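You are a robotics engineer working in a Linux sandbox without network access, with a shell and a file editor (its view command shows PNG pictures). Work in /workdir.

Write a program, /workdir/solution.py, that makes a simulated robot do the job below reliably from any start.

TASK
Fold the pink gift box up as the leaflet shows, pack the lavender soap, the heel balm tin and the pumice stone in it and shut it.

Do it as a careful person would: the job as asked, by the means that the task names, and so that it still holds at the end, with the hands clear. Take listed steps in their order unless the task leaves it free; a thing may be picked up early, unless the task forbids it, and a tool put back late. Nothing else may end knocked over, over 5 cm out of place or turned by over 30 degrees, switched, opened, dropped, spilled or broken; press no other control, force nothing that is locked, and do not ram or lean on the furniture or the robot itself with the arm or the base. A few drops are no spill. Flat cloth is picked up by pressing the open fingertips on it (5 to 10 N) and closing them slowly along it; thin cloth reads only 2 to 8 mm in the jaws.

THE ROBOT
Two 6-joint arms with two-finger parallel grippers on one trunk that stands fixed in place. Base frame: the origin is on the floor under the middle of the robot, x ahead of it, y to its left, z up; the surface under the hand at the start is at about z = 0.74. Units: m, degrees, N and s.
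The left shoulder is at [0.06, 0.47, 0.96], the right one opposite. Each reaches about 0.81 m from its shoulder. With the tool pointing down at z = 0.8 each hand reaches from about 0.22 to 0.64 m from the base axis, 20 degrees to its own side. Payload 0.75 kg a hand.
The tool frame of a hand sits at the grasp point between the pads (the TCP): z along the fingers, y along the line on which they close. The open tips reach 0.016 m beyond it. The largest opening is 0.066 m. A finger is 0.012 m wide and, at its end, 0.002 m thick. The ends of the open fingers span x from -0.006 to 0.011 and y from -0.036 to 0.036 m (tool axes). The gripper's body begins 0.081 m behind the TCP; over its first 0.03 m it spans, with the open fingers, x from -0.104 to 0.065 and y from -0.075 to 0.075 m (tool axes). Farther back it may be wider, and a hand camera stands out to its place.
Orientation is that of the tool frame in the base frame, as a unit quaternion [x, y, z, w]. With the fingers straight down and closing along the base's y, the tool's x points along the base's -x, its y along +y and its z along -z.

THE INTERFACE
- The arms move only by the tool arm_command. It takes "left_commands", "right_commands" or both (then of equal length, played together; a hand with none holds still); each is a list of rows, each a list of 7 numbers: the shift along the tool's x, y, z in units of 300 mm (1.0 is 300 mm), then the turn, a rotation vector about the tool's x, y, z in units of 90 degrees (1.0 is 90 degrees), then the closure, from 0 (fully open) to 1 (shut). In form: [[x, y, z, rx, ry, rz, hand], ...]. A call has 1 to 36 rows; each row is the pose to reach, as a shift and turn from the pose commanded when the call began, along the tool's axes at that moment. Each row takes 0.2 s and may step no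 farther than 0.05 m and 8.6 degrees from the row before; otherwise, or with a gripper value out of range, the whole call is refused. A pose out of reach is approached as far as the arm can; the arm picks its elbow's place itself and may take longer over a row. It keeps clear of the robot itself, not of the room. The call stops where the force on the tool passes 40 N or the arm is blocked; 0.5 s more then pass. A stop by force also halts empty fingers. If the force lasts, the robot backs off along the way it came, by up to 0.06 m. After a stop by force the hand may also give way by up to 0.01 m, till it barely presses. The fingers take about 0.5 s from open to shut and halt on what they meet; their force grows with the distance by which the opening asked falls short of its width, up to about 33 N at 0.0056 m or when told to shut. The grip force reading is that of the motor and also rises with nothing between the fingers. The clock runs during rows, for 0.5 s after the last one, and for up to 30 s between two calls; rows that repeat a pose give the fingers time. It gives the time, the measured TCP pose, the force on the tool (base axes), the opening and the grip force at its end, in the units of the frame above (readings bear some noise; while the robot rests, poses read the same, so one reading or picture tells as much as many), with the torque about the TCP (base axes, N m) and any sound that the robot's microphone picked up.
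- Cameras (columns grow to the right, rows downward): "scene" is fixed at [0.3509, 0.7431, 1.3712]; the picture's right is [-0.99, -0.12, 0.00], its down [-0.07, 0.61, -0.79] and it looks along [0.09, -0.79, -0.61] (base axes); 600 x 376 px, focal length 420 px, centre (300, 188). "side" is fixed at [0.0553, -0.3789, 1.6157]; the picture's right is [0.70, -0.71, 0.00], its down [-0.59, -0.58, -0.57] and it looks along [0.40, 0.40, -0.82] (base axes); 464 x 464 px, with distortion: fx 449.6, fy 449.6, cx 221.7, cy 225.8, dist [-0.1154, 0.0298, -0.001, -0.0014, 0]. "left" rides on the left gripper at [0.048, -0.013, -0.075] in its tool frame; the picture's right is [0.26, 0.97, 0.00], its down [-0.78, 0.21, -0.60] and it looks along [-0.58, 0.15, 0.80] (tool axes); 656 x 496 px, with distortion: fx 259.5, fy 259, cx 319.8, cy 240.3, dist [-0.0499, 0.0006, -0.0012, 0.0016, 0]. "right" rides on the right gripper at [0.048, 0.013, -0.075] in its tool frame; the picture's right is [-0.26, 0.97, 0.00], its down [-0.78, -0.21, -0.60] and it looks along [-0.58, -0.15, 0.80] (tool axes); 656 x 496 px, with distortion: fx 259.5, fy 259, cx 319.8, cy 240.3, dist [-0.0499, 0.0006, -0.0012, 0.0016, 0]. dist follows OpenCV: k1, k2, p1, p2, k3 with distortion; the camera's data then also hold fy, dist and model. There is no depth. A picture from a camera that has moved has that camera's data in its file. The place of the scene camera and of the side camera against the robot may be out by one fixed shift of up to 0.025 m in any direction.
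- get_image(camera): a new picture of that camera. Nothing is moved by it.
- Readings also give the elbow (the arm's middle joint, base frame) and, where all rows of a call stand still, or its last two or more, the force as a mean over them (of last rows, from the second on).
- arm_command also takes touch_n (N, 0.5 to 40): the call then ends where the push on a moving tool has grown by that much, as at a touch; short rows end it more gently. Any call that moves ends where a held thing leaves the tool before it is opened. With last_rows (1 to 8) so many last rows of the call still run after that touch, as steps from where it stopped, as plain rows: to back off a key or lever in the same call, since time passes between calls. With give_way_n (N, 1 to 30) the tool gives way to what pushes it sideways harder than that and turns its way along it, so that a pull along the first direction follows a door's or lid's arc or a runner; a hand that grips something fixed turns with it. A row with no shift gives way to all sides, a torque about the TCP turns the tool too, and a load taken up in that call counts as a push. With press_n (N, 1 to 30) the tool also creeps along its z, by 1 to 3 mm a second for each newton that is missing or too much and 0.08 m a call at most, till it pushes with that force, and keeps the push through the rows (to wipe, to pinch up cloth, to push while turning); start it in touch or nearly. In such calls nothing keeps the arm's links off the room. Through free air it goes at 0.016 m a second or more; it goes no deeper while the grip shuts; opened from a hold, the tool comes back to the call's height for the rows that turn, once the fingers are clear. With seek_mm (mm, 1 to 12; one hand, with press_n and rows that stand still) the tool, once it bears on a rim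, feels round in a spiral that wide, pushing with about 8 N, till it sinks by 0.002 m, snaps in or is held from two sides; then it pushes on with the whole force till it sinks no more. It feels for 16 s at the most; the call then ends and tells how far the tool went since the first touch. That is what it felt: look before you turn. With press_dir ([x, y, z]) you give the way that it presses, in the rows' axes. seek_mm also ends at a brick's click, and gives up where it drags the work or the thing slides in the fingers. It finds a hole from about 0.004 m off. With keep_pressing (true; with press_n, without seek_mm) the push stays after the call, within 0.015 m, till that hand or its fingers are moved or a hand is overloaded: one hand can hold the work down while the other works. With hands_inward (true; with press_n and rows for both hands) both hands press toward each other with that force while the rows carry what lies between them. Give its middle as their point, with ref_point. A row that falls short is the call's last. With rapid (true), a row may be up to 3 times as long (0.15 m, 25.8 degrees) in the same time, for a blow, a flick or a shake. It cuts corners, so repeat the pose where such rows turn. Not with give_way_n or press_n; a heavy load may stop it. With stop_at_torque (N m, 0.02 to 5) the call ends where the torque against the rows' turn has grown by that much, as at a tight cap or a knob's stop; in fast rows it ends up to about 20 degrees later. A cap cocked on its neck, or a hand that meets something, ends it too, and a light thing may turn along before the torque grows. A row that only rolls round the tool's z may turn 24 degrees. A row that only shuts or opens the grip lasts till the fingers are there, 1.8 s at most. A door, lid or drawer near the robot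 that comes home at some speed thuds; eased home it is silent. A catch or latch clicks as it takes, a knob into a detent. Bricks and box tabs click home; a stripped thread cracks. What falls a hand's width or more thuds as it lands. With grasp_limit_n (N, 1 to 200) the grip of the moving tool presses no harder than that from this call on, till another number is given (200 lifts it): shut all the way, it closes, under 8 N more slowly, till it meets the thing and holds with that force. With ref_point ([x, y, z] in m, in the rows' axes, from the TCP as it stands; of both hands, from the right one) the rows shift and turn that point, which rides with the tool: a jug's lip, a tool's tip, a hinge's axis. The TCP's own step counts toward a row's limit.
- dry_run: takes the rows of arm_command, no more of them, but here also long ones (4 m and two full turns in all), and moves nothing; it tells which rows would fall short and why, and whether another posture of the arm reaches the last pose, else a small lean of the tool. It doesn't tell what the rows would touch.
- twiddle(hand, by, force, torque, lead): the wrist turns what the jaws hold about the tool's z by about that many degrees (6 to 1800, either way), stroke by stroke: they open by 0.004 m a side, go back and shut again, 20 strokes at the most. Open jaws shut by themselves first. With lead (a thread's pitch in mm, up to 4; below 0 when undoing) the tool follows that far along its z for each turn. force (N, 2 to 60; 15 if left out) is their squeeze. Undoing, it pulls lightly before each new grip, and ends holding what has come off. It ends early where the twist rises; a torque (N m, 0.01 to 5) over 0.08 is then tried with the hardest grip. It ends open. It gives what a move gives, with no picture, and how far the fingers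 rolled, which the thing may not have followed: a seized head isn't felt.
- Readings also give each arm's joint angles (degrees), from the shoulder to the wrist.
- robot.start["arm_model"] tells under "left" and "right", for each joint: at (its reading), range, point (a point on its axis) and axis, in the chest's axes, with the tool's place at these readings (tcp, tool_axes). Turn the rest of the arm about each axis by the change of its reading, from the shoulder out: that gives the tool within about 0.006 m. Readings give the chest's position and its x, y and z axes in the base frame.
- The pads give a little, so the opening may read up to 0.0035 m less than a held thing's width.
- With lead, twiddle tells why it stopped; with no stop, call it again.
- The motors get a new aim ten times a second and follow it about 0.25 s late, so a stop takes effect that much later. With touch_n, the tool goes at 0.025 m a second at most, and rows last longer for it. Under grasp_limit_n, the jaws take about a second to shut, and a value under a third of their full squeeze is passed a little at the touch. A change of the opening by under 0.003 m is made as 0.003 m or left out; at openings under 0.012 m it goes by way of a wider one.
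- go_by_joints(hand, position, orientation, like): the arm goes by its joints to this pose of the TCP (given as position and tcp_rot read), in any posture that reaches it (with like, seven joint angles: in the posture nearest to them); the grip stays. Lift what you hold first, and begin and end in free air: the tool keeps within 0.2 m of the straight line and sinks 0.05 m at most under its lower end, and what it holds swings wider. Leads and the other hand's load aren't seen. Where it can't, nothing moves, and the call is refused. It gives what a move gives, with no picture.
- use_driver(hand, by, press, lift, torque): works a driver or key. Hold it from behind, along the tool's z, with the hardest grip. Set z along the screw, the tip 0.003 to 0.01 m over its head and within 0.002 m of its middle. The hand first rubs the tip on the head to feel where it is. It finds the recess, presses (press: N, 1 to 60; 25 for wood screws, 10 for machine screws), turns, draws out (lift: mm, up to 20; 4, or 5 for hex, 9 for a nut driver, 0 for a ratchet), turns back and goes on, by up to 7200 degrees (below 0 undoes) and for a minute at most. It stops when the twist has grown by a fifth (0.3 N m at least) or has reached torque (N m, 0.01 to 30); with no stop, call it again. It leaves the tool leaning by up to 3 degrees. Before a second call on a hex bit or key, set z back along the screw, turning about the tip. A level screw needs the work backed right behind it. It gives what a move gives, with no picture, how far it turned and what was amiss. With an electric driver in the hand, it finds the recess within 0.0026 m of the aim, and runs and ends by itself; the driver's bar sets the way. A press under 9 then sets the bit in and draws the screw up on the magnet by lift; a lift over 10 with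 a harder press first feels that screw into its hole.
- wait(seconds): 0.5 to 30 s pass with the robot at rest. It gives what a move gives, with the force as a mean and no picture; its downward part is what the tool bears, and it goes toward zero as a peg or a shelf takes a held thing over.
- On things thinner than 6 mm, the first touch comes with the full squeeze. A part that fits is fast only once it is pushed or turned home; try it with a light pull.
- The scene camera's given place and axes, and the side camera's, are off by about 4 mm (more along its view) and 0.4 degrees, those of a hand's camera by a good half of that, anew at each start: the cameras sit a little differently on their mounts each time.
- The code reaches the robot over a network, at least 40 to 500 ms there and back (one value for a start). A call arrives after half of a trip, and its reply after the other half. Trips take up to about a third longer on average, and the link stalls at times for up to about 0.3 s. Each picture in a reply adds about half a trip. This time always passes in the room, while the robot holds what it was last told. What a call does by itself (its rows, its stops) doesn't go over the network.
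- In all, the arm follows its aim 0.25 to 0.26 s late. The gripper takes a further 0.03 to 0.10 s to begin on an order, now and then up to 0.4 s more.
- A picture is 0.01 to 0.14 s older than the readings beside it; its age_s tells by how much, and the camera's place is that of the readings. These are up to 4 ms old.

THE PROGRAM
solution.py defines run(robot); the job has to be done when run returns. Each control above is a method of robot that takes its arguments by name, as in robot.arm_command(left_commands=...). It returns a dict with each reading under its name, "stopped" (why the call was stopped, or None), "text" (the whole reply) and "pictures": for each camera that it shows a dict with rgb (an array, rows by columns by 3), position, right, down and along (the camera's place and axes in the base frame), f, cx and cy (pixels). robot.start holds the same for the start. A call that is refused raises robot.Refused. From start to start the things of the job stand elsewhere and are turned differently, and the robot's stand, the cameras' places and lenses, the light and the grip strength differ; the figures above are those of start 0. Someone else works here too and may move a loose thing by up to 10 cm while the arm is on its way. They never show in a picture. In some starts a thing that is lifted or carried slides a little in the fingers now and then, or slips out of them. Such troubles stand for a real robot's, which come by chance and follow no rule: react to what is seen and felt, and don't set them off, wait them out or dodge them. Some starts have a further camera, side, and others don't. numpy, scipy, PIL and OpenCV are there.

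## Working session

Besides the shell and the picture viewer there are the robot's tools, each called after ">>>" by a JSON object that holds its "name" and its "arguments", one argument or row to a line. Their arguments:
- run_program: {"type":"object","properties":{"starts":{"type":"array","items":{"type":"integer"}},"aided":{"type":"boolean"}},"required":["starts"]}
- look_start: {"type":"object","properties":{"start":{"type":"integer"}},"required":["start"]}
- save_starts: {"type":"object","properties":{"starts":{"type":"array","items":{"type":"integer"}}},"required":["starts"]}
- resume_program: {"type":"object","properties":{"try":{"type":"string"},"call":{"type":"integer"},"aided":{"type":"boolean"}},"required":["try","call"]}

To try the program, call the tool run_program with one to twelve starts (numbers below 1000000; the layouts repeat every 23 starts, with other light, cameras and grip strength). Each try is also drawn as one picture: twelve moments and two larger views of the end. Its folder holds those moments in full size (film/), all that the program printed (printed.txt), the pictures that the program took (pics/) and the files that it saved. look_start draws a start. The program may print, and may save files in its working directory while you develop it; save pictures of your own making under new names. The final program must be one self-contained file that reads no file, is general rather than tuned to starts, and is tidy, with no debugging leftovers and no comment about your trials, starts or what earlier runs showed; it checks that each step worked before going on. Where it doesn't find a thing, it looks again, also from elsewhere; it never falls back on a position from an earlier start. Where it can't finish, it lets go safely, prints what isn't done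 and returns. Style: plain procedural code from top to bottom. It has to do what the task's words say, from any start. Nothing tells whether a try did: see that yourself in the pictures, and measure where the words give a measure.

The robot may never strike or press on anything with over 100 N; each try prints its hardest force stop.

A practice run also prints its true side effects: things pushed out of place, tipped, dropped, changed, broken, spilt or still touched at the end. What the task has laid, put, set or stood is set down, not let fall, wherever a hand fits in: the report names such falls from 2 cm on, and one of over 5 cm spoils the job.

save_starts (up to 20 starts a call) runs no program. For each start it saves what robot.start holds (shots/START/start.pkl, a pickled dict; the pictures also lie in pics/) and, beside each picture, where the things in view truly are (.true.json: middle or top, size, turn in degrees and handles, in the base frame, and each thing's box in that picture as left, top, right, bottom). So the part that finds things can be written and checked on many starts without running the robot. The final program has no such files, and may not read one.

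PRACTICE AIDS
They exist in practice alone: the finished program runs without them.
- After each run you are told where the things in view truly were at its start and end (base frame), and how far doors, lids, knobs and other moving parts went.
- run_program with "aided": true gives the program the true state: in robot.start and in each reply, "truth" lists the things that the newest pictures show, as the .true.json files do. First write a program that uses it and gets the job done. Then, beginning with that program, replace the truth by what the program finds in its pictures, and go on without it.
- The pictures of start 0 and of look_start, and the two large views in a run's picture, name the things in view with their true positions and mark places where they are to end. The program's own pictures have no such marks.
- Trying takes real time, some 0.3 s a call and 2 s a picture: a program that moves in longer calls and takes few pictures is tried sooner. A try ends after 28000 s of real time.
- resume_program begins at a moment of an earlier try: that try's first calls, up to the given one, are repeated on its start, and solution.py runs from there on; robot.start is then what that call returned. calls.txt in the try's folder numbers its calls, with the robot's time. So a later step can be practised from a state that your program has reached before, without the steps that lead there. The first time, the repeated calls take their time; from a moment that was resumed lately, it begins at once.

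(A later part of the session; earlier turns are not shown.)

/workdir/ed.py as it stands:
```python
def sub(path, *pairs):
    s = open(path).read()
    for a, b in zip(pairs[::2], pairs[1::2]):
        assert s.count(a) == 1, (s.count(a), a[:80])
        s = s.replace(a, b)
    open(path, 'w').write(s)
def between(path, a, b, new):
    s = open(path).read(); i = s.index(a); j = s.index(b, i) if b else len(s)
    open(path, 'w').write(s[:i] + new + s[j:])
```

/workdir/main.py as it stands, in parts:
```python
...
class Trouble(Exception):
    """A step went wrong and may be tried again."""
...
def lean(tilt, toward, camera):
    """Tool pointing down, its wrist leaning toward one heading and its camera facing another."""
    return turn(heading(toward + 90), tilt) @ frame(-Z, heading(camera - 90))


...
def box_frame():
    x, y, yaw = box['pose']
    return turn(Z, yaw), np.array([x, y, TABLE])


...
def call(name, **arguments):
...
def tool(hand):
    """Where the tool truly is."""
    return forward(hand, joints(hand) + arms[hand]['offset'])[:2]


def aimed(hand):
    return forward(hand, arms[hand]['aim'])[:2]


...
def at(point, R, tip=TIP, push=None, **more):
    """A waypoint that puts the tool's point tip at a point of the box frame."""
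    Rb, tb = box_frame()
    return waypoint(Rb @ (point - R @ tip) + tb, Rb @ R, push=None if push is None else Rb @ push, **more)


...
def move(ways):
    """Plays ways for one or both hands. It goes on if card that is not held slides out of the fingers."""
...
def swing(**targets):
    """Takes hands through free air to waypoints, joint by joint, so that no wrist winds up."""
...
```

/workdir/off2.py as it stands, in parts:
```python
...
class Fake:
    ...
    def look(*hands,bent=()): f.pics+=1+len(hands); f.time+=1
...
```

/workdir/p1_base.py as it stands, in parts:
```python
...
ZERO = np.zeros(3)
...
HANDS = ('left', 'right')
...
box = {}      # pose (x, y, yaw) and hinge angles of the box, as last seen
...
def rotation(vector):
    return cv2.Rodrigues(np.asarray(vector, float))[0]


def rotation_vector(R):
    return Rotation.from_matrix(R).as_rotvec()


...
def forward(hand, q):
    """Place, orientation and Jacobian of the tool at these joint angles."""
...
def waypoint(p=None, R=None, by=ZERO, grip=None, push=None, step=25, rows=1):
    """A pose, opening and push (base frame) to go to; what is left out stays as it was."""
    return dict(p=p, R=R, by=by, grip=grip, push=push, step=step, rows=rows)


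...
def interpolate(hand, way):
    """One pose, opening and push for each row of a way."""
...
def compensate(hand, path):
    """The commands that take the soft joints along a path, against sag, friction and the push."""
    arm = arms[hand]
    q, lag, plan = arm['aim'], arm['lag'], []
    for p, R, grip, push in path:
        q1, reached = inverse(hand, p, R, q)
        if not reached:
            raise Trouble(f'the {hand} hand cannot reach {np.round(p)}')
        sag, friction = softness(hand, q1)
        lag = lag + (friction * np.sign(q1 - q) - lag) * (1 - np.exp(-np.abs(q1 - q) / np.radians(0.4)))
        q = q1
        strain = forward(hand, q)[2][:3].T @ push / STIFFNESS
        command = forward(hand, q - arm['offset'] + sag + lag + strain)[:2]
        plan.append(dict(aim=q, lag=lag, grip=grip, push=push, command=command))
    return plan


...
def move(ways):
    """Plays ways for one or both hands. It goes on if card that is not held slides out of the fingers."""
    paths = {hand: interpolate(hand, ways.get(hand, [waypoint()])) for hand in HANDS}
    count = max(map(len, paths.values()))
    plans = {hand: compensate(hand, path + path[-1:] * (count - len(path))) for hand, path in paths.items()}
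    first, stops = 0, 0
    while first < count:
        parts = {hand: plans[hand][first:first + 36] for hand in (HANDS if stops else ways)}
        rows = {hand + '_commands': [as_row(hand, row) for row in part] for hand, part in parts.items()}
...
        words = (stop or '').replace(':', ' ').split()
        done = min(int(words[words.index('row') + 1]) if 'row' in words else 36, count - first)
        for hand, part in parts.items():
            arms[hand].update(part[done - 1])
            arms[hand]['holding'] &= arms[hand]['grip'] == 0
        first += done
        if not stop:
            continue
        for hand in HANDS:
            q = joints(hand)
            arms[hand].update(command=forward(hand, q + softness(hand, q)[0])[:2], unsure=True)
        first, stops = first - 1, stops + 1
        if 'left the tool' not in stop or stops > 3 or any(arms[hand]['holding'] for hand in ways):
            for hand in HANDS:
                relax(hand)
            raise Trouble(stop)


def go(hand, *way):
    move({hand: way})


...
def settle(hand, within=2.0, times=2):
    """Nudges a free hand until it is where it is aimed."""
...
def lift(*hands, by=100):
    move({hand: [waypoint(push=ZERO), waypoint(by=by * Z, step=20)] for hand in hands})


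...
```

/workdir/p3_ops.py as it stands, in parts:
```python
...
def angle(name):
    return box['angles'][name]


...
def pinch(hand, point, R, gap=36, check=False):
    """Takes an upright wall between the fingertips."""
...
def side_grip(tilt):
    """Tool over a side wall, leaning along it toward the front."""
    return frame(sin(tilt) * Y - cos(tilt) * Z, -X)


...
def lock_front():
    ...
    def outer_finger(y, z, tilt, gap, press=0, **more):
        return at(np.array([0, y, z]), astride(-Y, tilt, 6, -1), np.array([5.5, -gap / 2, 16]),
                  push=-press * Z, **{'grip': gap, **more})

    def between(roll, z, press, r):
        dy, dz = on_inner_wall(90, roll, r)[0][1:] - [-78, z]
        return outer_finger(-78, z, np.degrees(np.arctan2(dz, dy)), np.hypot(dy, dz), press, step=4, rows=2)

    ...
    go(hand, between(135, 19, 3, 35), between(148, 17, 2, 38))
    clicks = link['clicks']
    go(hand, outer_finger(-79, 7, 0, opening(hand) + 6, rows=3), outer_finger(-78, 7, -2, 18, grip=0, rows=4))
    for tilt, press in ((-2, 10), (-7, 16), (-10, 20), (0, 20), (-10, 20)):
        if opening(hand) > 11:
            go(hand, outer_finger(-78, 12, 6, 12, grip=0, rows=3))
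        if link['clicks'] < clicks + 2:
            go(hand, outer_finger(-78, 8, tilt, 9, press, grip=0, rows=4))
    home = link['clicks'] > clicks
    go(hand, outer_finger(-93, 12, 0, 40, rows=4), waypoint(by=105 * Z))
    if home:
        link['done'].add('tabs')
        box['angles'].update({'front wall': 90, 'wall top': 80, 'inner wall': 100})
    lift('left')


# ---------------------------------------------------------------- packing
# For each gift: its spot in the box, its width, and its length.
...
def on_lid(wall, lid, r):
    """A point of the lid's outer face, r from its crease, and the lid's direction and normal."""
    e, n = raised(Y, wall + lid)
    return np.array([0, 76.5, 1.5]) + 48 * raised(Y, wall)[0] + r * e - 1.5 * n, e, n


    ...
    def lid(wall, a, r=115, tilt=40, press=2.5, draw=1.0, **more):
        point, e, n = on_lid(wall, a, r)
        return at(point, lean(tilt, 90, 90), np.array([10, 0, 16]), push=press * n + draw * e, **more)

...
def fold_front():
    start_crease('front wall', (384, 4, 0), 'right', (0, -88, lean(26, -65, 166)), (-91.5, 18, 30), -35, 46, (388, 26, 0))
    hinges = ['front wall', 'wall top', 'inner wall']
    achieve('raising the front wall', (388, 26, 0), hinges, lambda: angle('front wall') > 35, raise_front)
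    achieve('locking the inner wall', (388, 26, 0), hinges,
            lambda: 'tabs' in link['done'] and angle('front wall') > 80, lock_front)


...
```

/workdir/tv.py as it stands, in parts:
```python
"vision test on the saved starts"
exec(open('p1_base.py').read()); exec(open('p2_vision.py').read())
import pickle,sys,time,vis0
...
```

```bash
cd /workdir && python3 - <<'E'
from ed import *
P='p3_ops.py'
sub('p1_base.py','''    q, lag, plan = arm['aim'], arm['lag'], []
''','''    q, lag, (p0, R0), plan = arm['aim'], arm['lag'], arm['command'], []
''','''        command = forward(hand, q - arm['offset'] + sag + lag + strain)[:2]
        plan.append(dict(aim=q, lag=lag, grip=grip, push=push, command=command))
''','''        p1, R1, _ = forward(hand, q - arm['offset'] + sag + lag + strain)
        twist = rotation_vector(R0.T @ R1)
        count = 1 + int(max(np.linalg.norm(p1 - p0) / 48, np.degrees(np.linalg.norm(twist)) / 8.3))
        plan += [dict(aim=q, lag=lag, grip=grip, push=push, command=(p0 + s * (p1 - p0), R0 @ rotation(s * twist)))
                 for s in np.arange(1, count + 1) / count]
        p0, R0 = p1, R1
''','''    paths = {hand: interpolate(hand, ways.get(hand, [waypoint()])) for hand in HANDS}
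    count = max(map(len, paths.values()))
    plans = {hand: compensate(hand, path + path[-1:] * (count - len(path))) for hand, path in paths.items()}
''','''    plans = {hand: compensate(hand, interpolate(hand, ways.get(hand, [waypoint()]))) for hand in HANDS}
    count = max(len(plans[hand]) for hand in ways)
    plans = {hand: (plan + plan[-1:] * count)[:count] for hand, plan in plans.items()}
''')
between(P,"    home = link['clicks'] > clicks","# ---------------------------------------------------------------- packing",'''    if link['clicks'] > clicks:
        box['angles'].update(dict.fromkeys(['front wall', 'wall top', 'inner wall'], 90))
    go(hand, outer_finger(-78, 10, 0, 9, grip=0, rows=3), outer_finger(-88, 10, 0, 30, rows=4), waypoint(by=65 * Z, step=15))
    if link['clicks'] > clicks:
        go(hand, outer_finger(-72, 62, 5, 0, rows=5))
        settle(hand, 1.5)
        go(hand, outer_finger(-72, 51, 5, 0, step=4))
        for f in (12, 16, 20, 24, 28):
            go(hand, waypoint(push=-f * Z, rows=3))
        go(hand, waypoint(push=ZERO))
    lift(*HANDS)


''')
sub(P,"lambda: 'tabs' in link['done'] and angle","lambda: link['clicks'] and angle")
E
./mk 9 "('040_start5',9)" "['']" 1
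```

```text
(no output)
```

>>> {"name": "resume_program", "arguments": {
  "try": "040_start5",
  "call": 239,
  "aided": true
}}

```text
start 5: the program ran to its end; ended at 565 s after 37 calls; force stops 0; side effects: none; picture: runs/045_start5/film.png
truly, at the start (base frame, m): pink gift box middle [0.349, 0.043, 0.741], turned -1.0 degrees; lavender soap middle [0.567, -0.251, 0.752], turned -123.0 degrees; pink gift box inside top [0.349, 0.045, 0.743], turned -1.0 degrees; heel balm tin middle [0.433, -0.281, 0.752], turned -121.0 degrees; pumice stone middle [0.312, -0.223, 0.751], turned -64.0 degrees; pink gift box front wall middle [0.347, -0.057, 0.741], turned to -0.0 degrees (shut 90.0, open 0.0); pink gift box wall top middle [0.346, -0.085, 0.741], turned to -0.0 degrees (shut 90.0, open 0.0); pink gift box right side middle [0.465, 0.041, 0.741], turned to 0.0 degrees (shut 90.0, open 0.0); pink gift box back wall middle [0.351, 0.144, 0.741], turned to -0.0 degrees (shut 90.0, open 0.0); pink gift box left side middle [0.233, 0.046, 0.741], turned to -0.0 degrees (shut 90.0, open 0.0); pink gift box inner wall middle [0.346, -0.112, 0.741], turned to 0.0 degrees (shut 90.0, open 0.0); pink gift box right front ear middle [0.462, -0.061, 0.741], turned to -0.0 degrees (shut 90.0, open 0.0); pink gift box left front ear middle [0.231, -0.057, 0.741], turned to -0.0 degrees (shut 90.0, open 0.0); pink gift box right back ear middle [0.466, 0.141, 0.741], turned to 0.0 degrees (shut 90.0, open 0.0); pink gift box left back ear middle [0.236, 0.146, 0.741], turned to 0.0 degrees (shut 90.0, open 0.0); pink gift box lid middle [0.353, 0.24, 0.741], turned to 0.0 degrees (shut 90.0, open 0.0)
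truly, at the end (base frame, m): pink gift box middle [0.396, 0.016, 0.741], turned -1.0 degrees; lavender soap middle [0.567, -0.251, 0.752], turned -123.0 degrees; pink gift box inside top [0.396, 0.018, 0.743], turned -1.0 degrees; heel balm tin middle [0.433, -0.281, 0.752], turned -121.0 degrees; pumice stone middle [0.312, -0.223, 0.751], turned -64.0 degrees; pink gift box lid flap middle [0.4, 0.303, 0.743], turned to 0.1 degrees (shut 90.0, open 0.0); pink gift box lid middle [0.399, 0.212, 0.743], turned to -0.9 degrees (shut 90.0, open 0.0); pink gift box wall top middle [0.395, -0.057, 0.789], turned to 91.6 degrees (shut 90.0, open 0.0); pink gift box left lid wing middle [0.294, 0.217, 0.746], turned to 11.0 degrees (shut 90.0, open 0.0); pink gift box front wall middle [0.395, -0.061, 0.766], turned to 89.4 degrees (shut 90.0, open 0.0); pink gift box right lid wing middle [0.504, 0.214, 0.743], turned to 1.2 degrees (shut 90.0, open 0.0); pink gift box inner wall middle [0.395, -0.054, 0.766], turned to 87.6 degrees (shut 90.0, open 0.0); pink gift box left front ear middle [0.332, -0.056, 0.766], turned to 89.6 degrees (shut 90.0, open 0.0); pink gift box right front ear middle [0.457, -0.058, 0.766], turned to 89.6 degrees (shut 90.0, open 0.0); pink gift box left back ear middle [0.332, 0.092, 0.766], turned to 85.8 degrees (shut 90.0, open 0.0); pink gift box back wall middle [0.397, 0.117, 0.742], turned to 1.1 degrees (shut 90.0, open 0.0)
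truly, parts that move: pink gift box front wall turns from 90 (shut) to 0 (open) degrees: -0 at the start, -0 to 91.2 on the way, 89.4 at the end; pink gift box wall top turns from 90 (shut) to 0 (open) degrees: -0 at the start, -0 to 98.3 on the way, 91.6 at the end; pink gift box right side turns from 90 (shut) to 0 (open) degrees: 0 at the start, 0 to 90.3 on the way, 89.4 at the end; pink gift box back wall turns from 90 (shut) to 0 (open) degrees: -0 at the start, -0 to 1.1 on the way, 1.1 at the end; pink gift box left side turns from 90 (shut) to 0 (open) degrees: -0 at the start, -0 to 90.3 on the way, 89.4 at the end; pink gift box inner wall turns from 90 (shut) to 0 (open) degrees: 0 at the start, 0 to 108.5 on the way, 87.6 at the end; pink gift box right front ear turns from 90 (shut) to 0 (open) degrees: -0 at the start, -0 to 99.7 on the way, 89.6 at the end; pink gift box left front ear turns from 90 (shut) to 0 (open) degrees: -0 at the start, -0 to 98.5 on the way, 89.6 at the end
```

```bash
cd /workdir && ./S 045_start5 9 lock_front 150 | grep -v ' l \[' | sed -n '9,32p' | sed -E 's/ ns=.*//'
```

```text
.253 r [-1.1 -57.6 27.5] [-1 0.3 -2.1] [-2.6 -3.4 5.8] w=42.4/1 fw=90 wt=98 iw=22
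 STOP 254  stopped in row 4 (right hand): the held thing left the tool
.255 r [0.1 -62.6 19] [0.1 0.6 1.4] [-4.9 -6.2 6.2] w=28.1/2 fw=90 wt=98 iw=52
.256 r [-0.3 -65.9 10.8] [-0.2 3 4] [-3.7 -5 9.9] w=20.8/28 fw=89 wt=84 iw=79
.257 r [0.1 -71.5 9.7] [0.1 0.5 -2.9] [8.8 12.1 -4.8] w=9.2/28 fw=90 wt=72 iw=108
 TXT 258  heard: click, click
.258 r [-0.1 -71.7 9.3] [-0 1.6 1.4] [-2.8 -2.6 17] w=8.3/26 fw=90 wt=80 iw=100
.259 r [-1.8 -72.8 73.3] [-1.6 0.2 -1.7] [-0.5 -0.3 -3.7] w=30.4/0 fw=90 wt=80 iw=99
.260 r [-0.7 -72.1 59.6] [-0.7 0 -2.4] [7.1 9.1 -2.9] w=0.0/24 fw=90 wt=80 iw=99
.261 settle r [-0.7 -71.8 60.6] [-0.6 0.2 -1.4] [7.6 9.3 -2.3] w=0.0/25 fw=90 wt=80 iw=99
.262 settle r [-0.8 -73.4 62.5] [-0.7 -1.3 0.5] [-0.6 0.3 -3.4] w=0.0/24 fw=90 wt=80 iw=99
.263 r [1.5 -71.4 53.6] [1.5 0.5 2.6] [2.8 2 5.7] w=0.0/24 fw=90 wt=80 iw=99
.264 r [1.5 -71.5 53.3] [1.5 0.4 2.3] [-2.6 -2.1 19.7] w=0.0/25 fw=90 wt=82 iw=97
.265 r [1.6 -71.4 53.1] [1.6 0.5 2.1] [-1.7 -1.2 23.9] w=0.0/24 fw=89 wt=84 iw=95
.266 r [1.5 -71.2 52.6] [1.4 0.6 1.7] [-2.4 -1.8 28.3] w=0.0/25 fw=90 wt=90 iw=90
.267 r [1.6 -71.2 52.5] [1.5 0.7 1.6] [4.3 5.7 36.1] w=0.0/24 fw=90 wt=91 iw=88
.268 r [1.5 -71.2 52.5] [1.4 0.7 1.6] [0.4 1.3 37.2] w=0.0/25 fw=89 wt=92 iw=88
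.269 r [1.4 -71.4 52.9] [1.3 0.5 2] [-4.1 -4.1 4] w=0.0/25 fw=89 wt=92 iw=88
.270 lift r [-1.4 -72.6 149.6] [-1.3 -0.4 -1.4] [-0.5 0.8 -3.2] w=0.0/24 fw=89 wt=92 iw=88
 2 survey [388.5 16.6 -1.3] [-7.5 0.6 -0.3] 586/0.97 fw=90(89) wt=52(92) iw=90(88)
END t=564 real=96 fw=89 wt=92 iw=88 bw=1 lid=-1 flap=0
```

```bash
cd /workdir && python3 - <<'E'
from ed import *
P='p3_ops.py'
between(P,"    if link['clicks'] > clicks:\n        box['angles']","# ---------------------------------------------------------------- packing",'''    go(hand, outer_finger(-78, 10, 0, 9, grip=0, rows=3), outer_finger(-88, 10, 0, 30, rows=4), waypoint(by=65 * Z, step=15))
    if link['clicks'] > clicks:
        box['angles'].update(dict.fromkeys(['front wall', 'wall top', 'inner wall'], 90))
        go(hand, outer_finger(-72, 62, 5, 0, rows=5))
        settle(hand, 1.5)
        go(hand, outer_finger(-72, 52, 5, 0, step=4), waypoint(push=-20 * Z, rows=6), waypoint(rows=4), waypoint(push=ZERO))
    lift(*HANDS)


''')
between(P,"def shut():","# ---------------------------------------------------------------- the job",'''def behind_lid(wall, lid, press, r=115, tilt=40, step=8):
    """Waypoint at which the left fingertips push on the lid."""
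    point, e, n = on_lid(wall, lid, r)
    return at(point, lean(tilt, 90, 90), np.array([10, 0, 16]), grip=0, push=press * (n + 0.3 * e), step=step)


def raise_lid():
    """The left hand gets behind the lid and swings it up while the right one holds the box."""
    pinch('right', np.array([-91.5, -10, 42]), side_grip(50), check=True)
    go('right', waypoint(push=-8 * Z, rows=2))
    look('left', bent=['back wall', 'lid'])
    ajar, start = max(angle('lid'), 0), angle('back wall') + angle('lid')
    sweep = [behind_lid(min(90, total - max(a, ajar)), max(a, ajar), press, r, tilt, 12)
             for total, a, press, r, tilt in ((20, 0, 1, 108, 60), (37, 2, 1.5, 108, 60), (54, 4, 1.5, 108, 60),
                                              (68, 6, 1.5, 109, 56), (83, 8, 2, 110, 52), (98, 10, 2, 111, 48),
                                              (110, 20, 2.5, 113, 44), (122, 32, 2.5, 115, 40))
             if total > min(start - 15, 121)]
    behind = dict(sweep[0], p=sweep[0]['p'] + box_frame()[0] @ (68 * Y - 25 * Z * (start < 35)), push=ZERO)
    swing(left=dict(behind, p=behind['p'] + 80 * Z))
    go('left', dict(behind, step=20), waypoint(by=box_frame()[0] @ (-60 * Y), step=10), *sweep)
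    back = -aimed('right')[1][:, 2]
    go('right', waypoint(grip=24, push=ZERO, rows=4), waypoint(by=50 * back, step=12), waypoint(by=60 * back))


def shut():
    """The left hand lowers the lid while the right one tucks the flap in."""
    R = lean(52, -90, 90)

    def on_flap(y, z, press=0, step=6):
        return at(np.array([0, y, z]), R, np.array([10, 0, 16]), grip=0, push=press * Y, step=step, rows=2)

    if angle('back wall') + angle('lid') < 112:
        raise_lid()
    else:
        swing(left=behind_lid(90, 0, 0, 160))
        go('left', behind_lid(90, 12, 0, step=15), behind_lid(90, 32, 2.5))
    box['angles'].update({'back wall': 70, 'lid': 55})
    swing(right=on_flap(-190, 150))
    go('left', behind_lid(90, 45, 2.5), behind_lid(90, 62, 2.5))
    go('right', on_flap(-89, 112, step=15))
    settle('right')
    go('right', on_flap(-74, 96), on_flap(-66, 90, 2), on_flap(-58, 87, 3))
    for depth in (-53, -48, -43):
        move({'left': [behind_lid(90, 71.5, 1.5, step=5)], 'right': [on_flap(depth - 6, 63, 3)]})
        go('right', on_flap(depth, 63, 3, 2))
        move({'left': [behind_lid(90, 77, 3, step=4)], 'right': [on_flap(depth - 7, 64, 2, 2.5)]})
        go('right', on_flap(-85, 80), on_flap(-100, 90))
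        go('left', behind_lid(90, 81, 3, step=4))
        if (tool('left')[0] - aimed('left')[0])[2] < 8:
            break
        move({'left': [behind_lid(90, 71.5, 1.5)], 'right': [on_flap(-76, 68)]})
    else:
        raise Trouble('the flap does not go in')
    box['angles'].update({'back wall': 88, 'lid': 90, 'flap': 90})
    go('right', on_flap(-140, 120, step=20))
    go('left', behind_lid(90, 85, 5), behind_lid(90, 90, 6), waypoint(push=-14 * Z, rows=4))
    call('wait', seconds=10)
    lift('left')


''')
E
./mk 20 "('044_start13',20)" "['']" 1; grep -h '^S20' runs/044_start13/log.txt; python3 off2.py 6 | tail -5
```

```text
S20 call 501 t=884 real=1455 shutting the lid
box [462.   -7.    0.7]
starting the crease of the far sideTraceback (most recent call last):
  File "/workdir/off2.py", line 82, in <module>
    if __name__=='__main__': offline(int(sys.argv[1]),sys.argv[2:])
                             ~~~~~~~^^^^^^^^^^^^^^^^^^^^^^^^^^^^^^^
  File "/workdir/off2.py", line 81, in offline
    M.run(f); print('calls',f.calls,'time',round(f.time),'pics',f.pics)
    ~~~~~^^^
  File "/workdir/main.py", line 1354, in run
    step()
    ~~~~^^
  File "/workdir/main.py", line 1305, in fold_sides
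    achieve('starting the crease of the far side', (405, 40, 0), ['far side'], lambda: angle('far side') > 7, tip_blank)
    ~~~~~~~^^^^^^^^^^^^^^^^^^^^^^^^^^^^^^^^^^^^^^^^^^^^^^^^^^^^^^^^^^^^^^^^^^^^^^^^^^^^^^^^^^^^^^^^^^^^^^^^^^^^^^^^^^^^^
  File "/workdir/off2.py", line 77, in achieve
    t=f.time; print(what); ach(what,*a); print(f'    {f.time-t:.0f} s')
                           ~~~^^^^^^^^^
  File "/workdir/main.py", line 1272, in achieve
    bring(np.array(place, float))
    ~~~~~^^^^^^^^^^^^^^^^^^^^^^^^
  File "/workdir/main.py", line 889, in bring
    (slide if angle('near side') > 65 else drag)(goal)
    ~~~~~~~~~~~~~~~~~~~~~~~~~~~~~~~~~~~~~~~~~~~~^^^^^^
  File "/workdir/main.py", line 850, in drag
    move({hand: [on_spot(hand, 70, grip=0, rows=4), on_spot(hand, 10, step=15), on_spot(hand, 0, step=4),
    ~~~~^^^^^^^^^^^^^^^^^^^^^^^^^^^^^^^^^^^^^^^^^^^^^^^^^^^^^^^^^^^^^^^^^^^^^^^^^^^^^^^^^^^^^^^^^^^^^^^^^
                 waypoint(push=-7 * Z, rows=2)] for hand in HANDS})
                 ^^^^^^^^^^^^^^^^^^^^^^^^^^^^^^^^^^^^^^^^^^^^^^^^^^
  File "/workdir/main.py", line 334, in move
    stop = call('arm_command', **rows)['stopped']
           ~~~~^^^^^^^^^^^^^^^^^^^^^^^
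  File "/workdir/main.py", line 166, in call
    reply = getattr(link['robot'], name)(**arguments)
  File "/workdir/off2.py", line 61, in arm_command
    for key,v in metrics({h:(plans[h][i]['aim'],plans[h][i]['grip']) if h in plans else (arms[h]['aim'],arms[h]['grip']) for h in HANDS},card).items():
                             ~~~~~~~~^^^
IndexError: list index out of range
```

```bash
cd /workdir && ls && wc p1_base.py p2_vision.py p3_ops.py hook.py && cat p1_base.py
```

```text
L
S
__pycache__
ca.py
cb.py
cc.py
draw.py
ed.py
fs.py
fs2.py
hook.py
hs.py
kin.py
lib2.py
log.txt
main.py
mk
model.py
mont.py
off.py
off2.py
old
ops.py
opt.py
opt2.py
p1_base.py
p2_vision.py
p3_ops.py
pics
runs
shots
solution.py
start0
t2.py
t3.py
t4.py
tmpl.py
top.py
tv.py
v
vis0.py
  442  2313 17671 p1_base.py
  350  2290 18076 p2_vision.py
  567  3461 25918 p3_ops.py
   79   686  5795 hook.py
 1438  8750 67460 total
"""Folds the pink gift box as its leaflet shows, packs the three gifts in it and shuts it.

Lengths are in mm, forces in N and angles in degrees; only joint angles are in radians.
The box frame lies under the middle of the box's floor, with y toward the lid and z up.
"Near" is the side at -x, which faces the robot while the box is worked on.

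Card springs back, so each crease is first started by pinning its flap and tipping the
rest of the box, and then bent past its final angle with a fingertip.
"""
import cv2
import numpy as np
from scipy.optimize import least_squares
from scipy.spatial.transform import Rotation

X, Y, Z = np.eye(3)
ZERO = np.zeros(3)
TABLE = 740.0
HANDS = ('left', 'right')
OPEN = 66.0
TIP = np.array([5.5, 0.0, 16.0])    # middle of the fingertips in the tool frame
JOINTS = [0, 1, 3, 4, 5, 6]         # the joints that move
STIFFNESS = np.array([80, 190, 160, 25, 70, 10]) * 1000.0

link = {}     # the robot, its latest readings, what it has heard and what it has done
arms = {}     # for each hand: its model, calibration and present aim
box = {}      # pose (x, y, yaw) and hinge angles of the box, as last seen


class Trouble(Exception):
    """A step went wrong and may be tried again."""


class Stuck(Exception):
    """The job cannot be finished."""


# ---------------------------------------------------------------- geometry

def sin(degrees):
    return np.sin(np.radians(degrees))


def cos(degrees):
    return np.cos(np.radians(degrees))


def rotation(vector):
    return cv2.Rodrigues(np.asarray(vector, float))[0]


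def rotation_vector(R):
    return Rotation.from_matrix(R).as_rotvec()


def turn(axis, degrees):
    return rotation(axis * np.radians(degrees))


def heading(degrees):
    return np.array([cos(degrees), sin(degrees), 0.0])


def frame(z, y):
    """Tool orientation with the fingers along z that close along y."""
    z = z / np.linalg.norm(z)
    y = y - z * (y @ z)
    y = y / np.linalg.norm(y)
    return np.column_stack([np.cross(y, z), y, z])


def lean(tilt, toward, camera):
    """Tool pointing down, its wrist leaning toward one heading and its camera facing another."""
    return turn(heading(toward + 90), tilt) @ frame(-Z, heading(camera - 90))


def astride(u, tilt, sideways, sense):
    """Tool that closes along u, leaning outward along u by tilt and across it by sideways."""
    z = -sin(tilt) * u - cos(tilt) * Z
    y = sense * (cos(tilt) * u - sin(tilt) * Z)
    return frame(cos(sideways) * z - sin(sideways) * np.cross(Z, u), y)


def low_corner(R, y=0.0):
    """The lower corner of the fingertip at y, in the tool frame."""
    return np.array([5.5 - 4.5 * np.clip(R[2, 0] * 10, -1, 1), y, 16.0])


def raised(u, angle):
    """Direction and inner normal of a panel that lay along u and is folded up by angle."""
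    return cos(angle) * u + sin(angle) * Z, cos(angle) * Z - sin(angle) * u


# ---------------------------------------------------------------- the blank

def both_halves(half):
    return half + [(-x, y) for x, y in reversed(half)]


def cut_panels():
    """name: (parent, point on the hinge, outward direction, outline), all as in the flat blank."""
    panels = {
        'floor': (None, (0, 0), Y, both_halves([(91.5, -76.5), (91.5, 76.5)])),
        'front wall': ('floor', (0, -76.5), -Y, both_halves([(91.5, -124.7), (91.5, -76.5)])),
        'wall top': ('front wall', (0, -124.7), -Y, both_halves([(87, -131.4), (87, -124.7)])),
        'inner wall': ('wall top', (0, -131.4), -Y, both_halves(
            [(34, -177.5), (34, -180.5), (68, -180.5), (68, -177.5), (86.5, -177.5), (87, -131.4)])),
        'back wall': ('floor', (0, 76.5), Y, both_halves([(91.5, 76.5), (91.5, 124.5)])),
        'lid': ('back wall', (0, 124.5), Y, both_halves([(87, 124.5), (87, 267.4)])),
        'flap': ('lid', (0, 267.4), Y, both_halves([(81.3, 267.4), (71, 307.7)]))}
    for s, side in ((-1, 'near'), (1, 'far')):
        for name, parent, (x, y), u, outline in (
                ('side', 'floor', (91.5, 0), s * X,
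                 [(91.5, -73.3), (139.6, -73.3), (139.6, 73.3), (91.5, 73.3)]),
                ('front ear', side + ' side', (117, -73.3), -Y,
                 [(95, -132.3), (127, -132.3), (138, -111.3), (139.5, -73.3), (95, -73.3)]),
                ('back ear', side + ' side', (117, 73.3), Y,
                 [(95, 73.3), (139.5, 73.3), (138, 108.7), (127, 127.7), (95, 127.7)]),
                ('wing', 'lid', (87, 200), s * X,
                 [(87, 129), (100, 135.7), (115, 150.7), (127, 175.7), (127, 245.7), (87, 260.7)])):
            panels[f'{side} {name}'] = (parent, (s * x, y), u, [(s * a, b) for a, b in outline])
    return {name: (parent, np.array([*hinge, 1.5]), u, np.array([(*p, 1.5) for p in outline]))
            for name, (parent, hinge, u, outline) in panels.items()}


def sample_outlines():
    """Points along all outlines: their panel, place and direction, and which are clear of corners."""
    samples = []
    for k, (_, _, _, outline) in enumerate(PANELS.values()):
        for a, b in zip(outline, np.roll(outline, -1, axis=0)):
            length = np.linalg.norm(b - a)
            for s in np.arange(0, 1 - 1e-9, 1 / np.ceil(length / 6)):
                samples.append((k, a + s * (b - a), (b - a) / length, s > 0))
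    return [np.array(column) for column in zip(*samples)]


PANELS = cut_panels()
HINGES = list(PANELS)[1:]
SAMPLE_PANEL, SAMPLE_PLACE, SAMPLE_ALONG, SAMPLE_USABLE = sample_outlines()


def panel_poses(angles):
    """Where each panel is in the box frame, for these hinge angles."""
    poses = {'floor': (np.eye(3), ZERO)}
    for name in HINGES:
        parent, hinge, u, _ = PANELS[name]
        R, t = poses[parent]
        fold = turn(np.array([u[1], -u[0], 0.0]), angles.get(name, 0.0))
        poses[name] = (R @ fold, R @ (hinge - fold @ hinge) + t)
    return poses


def box_frame():
    x, y, yaw = box['pose']
    return turn(Z, yaw), np.array([x, y, TABLE])


def in_box(point):
    R, t = box_frame()
    return R.T @ (point - t)


# ---------------------------------------------------------------- the arms

def call(name, **arguments):
    try:
        reply = getattr(link['robot'], name)(**arguments)
    except link['robot'].Refused as refusal:
        raise Trouble(f'the robot refused: {refusal}')
    if 'left_position' in reply:
        link['readings'] = reply
    link['clicks'] += sum(line.count('click') for line in reply['text'].split('\n') if 'heard' in line)
    return reply


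def connect(robot):
    link.update(robot=robot, readings=robot.start, clicks=0, done=set(), scene=(np.eye(3), ZERO))
    chest = np.array(robot.start['chest position'])
    for hand in HANDS:
        model = robot.start['arm_model'][hand]
        axis = np.array(model['axis'])[JOINTS]
        arms[hand] = dict(
            at=np.radians(model['at'])[JOINTS], limits=np.radians(model['range'])[JOINTS],
            point=(np.array(model['point'])[JOINTS] + chest) * 1000,
            axis=axis / np.linalg.norm(axis, axis=1)[:, None],
            tcp=(np.array(model['tcp']) + chest) * 1000,
            tool=Rotation.from_matrix(np.array(model['tool_axes']).T).as_matrix(),
            offset=np.zeros(6), mount=np.zeros(6), grip=OPEN, push=ZERO, holding=False, unsure=True)
        arms[hand]['aim'] = joints(hand)


def forward(hand, q):
    """Place, orientation and Jacobian of the tool at these joint angles."""
    arm, R, t, points, axes = arms[hand], np.eye(3), ZERO, [], []
    for point, axis, change in zip(arm['point'], arm['axis'], q - arm['at']):
        points.append(R @ point + t)
        axes.append(R @ axis)
        step = rotation(axis * change)
        R, t = R @ step, t + R @ (point - step @ point)
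    p, axes = R @ arm['tcp'] + t, np.array(axes)
    return p, R @ arm['tool'], np.vstack([np.cross(axes, p - np.array(points)).T, axes.T])


def inverse(hand, p, R, q):
    """Joint angles near q for this pose, and whether they reach it."""
    for _ in range(60):
        p1, R1, J = forward(hand, q)
        error = np.r_[p - p1, 200 * rotation_vector(R @ R1.T)]
        if np.linalg.norm(error) < 0.02:
            break
        J[3:] *= 200
        step = np.linalg.solve(J.T @ J + 10 * np.eye(6), J.T @ error)
        q = np.clip(q + step * min(1, 0.3 / np.abs(step).max()), *arms[hand]['limits'].T)
    return q, np.linalg.norm(error) < 0.5


def softness(hand, q):
    """How far the joints sag under the arm's weight, and how far they trail when they move."""
    _, R, J = forward(hand, q)
    lever = (J[2] + np.cross(J[3:].T, -130 * R[:, 2])[:, 2]) / 100
    return (np.radians([0, 0.24, 0.2, 0.6, 0.7, 0] * lever),
            np.radians([0.22, 0, 0.2, 0.14, 0.18, 0.3] + [0, 0.147, 0.085, 0, 0, 0] * np.abs(lever)))


def shoulder(hand):
    return arms[hand]['point'][1]


def posture(hand, p, R):
    """Joint angles for this pose with the wrist bent downward, or None."""
    dx, dy, _ = p - shoulder(hand)
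    swivel = np.arctan2(dy, dx) * np.sign(arms[hand]['axis'][0][2])
    for roll in (0, -2, 2):
        q, reached = inverse(hand, p, R, np.array([swivel, 0.6, 1.3, 0, 1.0, roll]))
        if reached and q[4] > 0:
            return q
    return None


def read_pose(hand):
    readings = link['readings']
    return (np.array(readings[hand + '_position']) * 1000,
            Rotation.from_quat(readings[hand + '_tcp_rot']).as_matrix())


def joints(hand):
    """Joint angles as the motors read them."""
    coarse = np.radians(link['readings'][hand + '_joint angles'])[JOINTS]
    return inverse(hand, *read_pose(hand), coarse)[0]


def tool(hand):
    """Where the tool truly is."""
    return forward(hand, joints(hand) + arms[hand]['offset'])[:2]


def aimed(hand):
    return forward(hand, arms[hand]['aim'])[:2]


def opening(hand):
    return link['readings'][hand + '_gripper_width'] * 1000


def fingertip(hand, tip=TIP):
    """Where this point of the tool is in the box frame."""
    p, R = tool(hand)
    return in_box(p + R @ tip)


def waypoint(p=None, R=None, by=ZERO, grip=None, push=None, step=25, rows=1):
    """A pose, opening and push (base frame) to go to; what is left out stays as it was."""
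    return dict(p=p, R=R, by=by, grip=grip, push=push, step=step, rows=rows)


def at(point, R, tip=TIP, push=None, **more):
    """A waypoint that puts the tool's point tip at a point of the box frame."""
    Rb, tb = box_frame()
    return waypoint(Rb @ (point - R @ tip) + tb, Rb @ R, push=None if push is None else Rb @ push, **more)


def interpolate(hand, way):
    """One pose, opening and push for each row of a way."""
    p0, R0 = aimed(hand)
    grip0, push0, path = arms[hand]['grip'], arms[hand]['push'], []
    for w in way:
        p, R, grip, push = (old if w[key] is None else w[key]
                            for key, old in (('p', p0), ('R', R0), ('grip', grip0), ('push', push0)))
        p, twist = p + w['by'], rotation_vector(R0.T @ R)
        count = int(np.ceil(max(w['rows'], np.linalg.norm(push - push0) / 7, np.linalg.norm(p - p0) / w['step'],
                                np.degrees(np.linalg.norm(twist)) / 7)))
        for s in np.arange(1, count + 1) / count:
            path.append((p0 + s * (p - p0), R0 @ rotation(s * twist),
                         grip0 + s * (grip - grip0), push0 + s * (push - push0)))
        p0, R0, grip0, push0 = p, R, grip, push
    return path


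def compensate(hand, path):
    """The commands that take the soft joints along a path, against sag, friction and the push."""
    arm = arms[hand]
    q, lag, (p0, R0), plan = arm['aim'], arm['lag'], arm['command'], []
    for p, R, grip, push in path:
        q1, reached = inverse(hand, p, R, q)
        if not reached:
            raise Trouble(f'the {hand} hand cannot reach {np.round(p)}')
        sag, friction = softness(hand, q1)
        lag = lag + (friction * np.sign(q1 - q) - lag) * (1 - np.exp(-np.abs(q1 - q) / np.radians(0.4)))
        q = q1
        strain = forward(hand, q)[2][:3].T @ push / STIFFNESS
        p1, R1, _ = forward(hand, q - arm['offset'] + sag + lag + strain)
        twist = rotation_vector(R0.T @ R1)
        count = 1 + int(max(np.linalg.norm(p1 - p0) / 48, np.degrees(np.linalg.norm(twist)) / 8.3))
        plan += [dict(aim=q, lag=lag, grip=grip, push=push, command=(p0 + s * (p1 - p0), R0 @ rotation(s * twist)))
                 for s in np.arange(1, count + 1) / count]
        p0, R0 = p1, R1
    return plan


def as_row(hand, planned):
    (p0, R0), (p, R) = arms[hand]['command'], planned['command']
    closure = np.clip(1 - planned['grip'] / OPEN, 0, 1)
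    return np.r_[R0.T @ (p - p0) / 300, rotation_vector(R0.T @ R) / (np.pi / 2), closure].tolist()


def move(ways):
    """Plays ways for one or both hands. It goes on if card that is not held slides out of the fingers."""
    plans = {hand: compensate(hand, interpolate(hand, ways.get(hand, [waypoint()]))) for hand in HANDS}
    count = max(len(plans[hand]) for hand in ways)
    plans = {hand: (plan + plan[-1:] * count)[:count] for hand, plan in plans.items()}
    first, stops = 0, 0
    while first < count:
        parts = {hand: plans[hand][first:first + 36] for hand in (HANDS if stops else ways)}
        rows = {hand + '_commands': [as_row(hand, row) for row in part] for hand, part in parts.items()}
        stop = call('arm_command', **rows)['stopped']
        words = (stop or '').replace(':', ' ').split()
        done = min(int(words[words.index('row') + 1]) if 'row' in words else 36, count - first)
        for hand, part in parts.items():
            arms[hand].update(part[done - 1])
            arms[hand]['holding'] &= arms[hand]['grip'] == 0
        first += done
        if not stop:
            continue
        for hand in HANDS:
            q = joints(hand)
            arms[hand].update(command=forward(hand, q + softness(hand, q)[0])[:2], unsure=True)
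        first, stops = first - 1, stops + 1
        if 'left the tool' not in stop or stops > 3 or any(arms[hand]['holding'] for hand in ways):
            for hand in HANDS:
                relax(hand)
            raise Trouble(stop)


def go(hand, *way):
    move({hand: way})


def grasp(hand, what, width=2.5, leeway=1.8):
    go(hand, waypoint(grip=0, rows=5), waypoint(rows=2))
    if abs(opening(hand) - width) > leeway:
        raise Trouble(f'the fingers missed the {what}')
    arms[hand]['holding'] = True


def relax(hand):
    """Aims at where the hand is."""
    arms[hand].update(aim=joints(hand) + arms[hand]['offset'], lag=np.zeros(6), push=ZERO)


def settle(hand, within=2.0, times=2):
    """Nudges a free hand until it is where it is aimed."""
    arm = arms[hand]
    for _ in range(times):
        if np.linalg.norm(tool(hand)[0] - aimed(hand)[0]) < within:
            break
        error, friction = arm['aim'] - joints(hand) - arm['offset'], softness(hand, arm['aim'])[1]
        unstuck = np.where(arm['lag'] * error > 0, arm['lag'], friction * np.tanh(error / np.radians(0.2)))
        arm['lag'] = np.clip(unstuck + 0.6 * error, -friction - 0.01, friction + 0.01)
        go(hand, waypoint())


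def swing(**targets):
    """Takes hands through free air to waypoints, joint by joint, so that no wrist winds up."""
    ways = {}
    for hand, target in targets.items():
        q0, q1 = arms[hand]['aim'], posture(hand, target['p'], target['R'])
        if q1 is None:
            raise Trouble(f'the {hand} hand cannot reach {np.round(target["p"])}')
        poses = [forward(hand, q)[:2] for q in np.linspace(q0, q1, 9)]
        count = sum(max(np.linalg.norm(p1 - p0) / 30, np.degrees(np.linalg.norm(rotation_vector(R0.T @ R1))) / 6.2)
                    for (p0, R0), (p1, R1) in zip(poses, poses[1:]))
        ways[hand] = [waypoint(*forward(hand, q)[:2], grip=target['grip'], push=ZERO, step=40)
                      for q in np.linspace(q0, q1, int(count) + 2)[1:]] + [waypoint()]
    move(ways)


def jump(hand, target):
    """Goes to a waypoint with an absolute command, after which the commanded pose is known exactly."""
    arm = arms[hand]
    q = posture(hand, target['p'], target['R']) - arm['offset']
    sag = softness(hand, q)[0]
    p, R, _ = forward(hand, q + sag)
    call('go_by_joints', hand=hand, position=(p / 1000).tolist(),
         orientation=Rotation.from_matrix(R).as_quat().tolist(), like=np.insert(np.degrees(q), 2, 0).tolist())
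    relax(hand)
    arm.update(command=(p, R), lag=q - joints(hand), unsure=False)


def lookout(hand, shift=ZERO):
    """The pose, clear of the other hand's work, from which a hand watches the box."""
    s = 1 if hand == 'left' else -1
    return waypoint(np.array([385, 20 + s * 240, TABLE + 240]) + shift, lean(12, s * 90, 180), grip=OPEN)


def park(*hands):
    swing(**{hand: lookout(hand) for hand in hands})
    for hand in hands:
        if arms[hand]['unsure']:
            jump(hand, lookout(hand))


def lift(*hands, by=100):
    move({hand: [waypoint(push=ZERO), waypoint(by=by * Z, step=20)] for hand in hands})


def back_off():
    """Lets go of the card and draws both hands back and up."""
    ways = {}
    for hand in HANDS:
        relax(hand)
        p, R = aimed(hand)
        pinching = arms[hand]['grip'] < 1 < opening(hand)
        ways[hand] = [waypoint(grip=min(opening(hand) + 16, OPEN) if pinching else None, rows=4)]
        if p[2] < TABLE + 170:
            back = -40 * R[:, 2]
            ways[hand] += [waypoint(by=back, step=8), waypoint(by=max(TABLE + 150 - (p + back)[2], 0) * Z, step=15)]
    for hand in sorted(HANDS, key=lambda h: -aimed(h)[0][2]):
        try:
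            go(hand, *ways[hand])
        except Trouble as trouble:
            print(f'Backing off: {trouble}')
```

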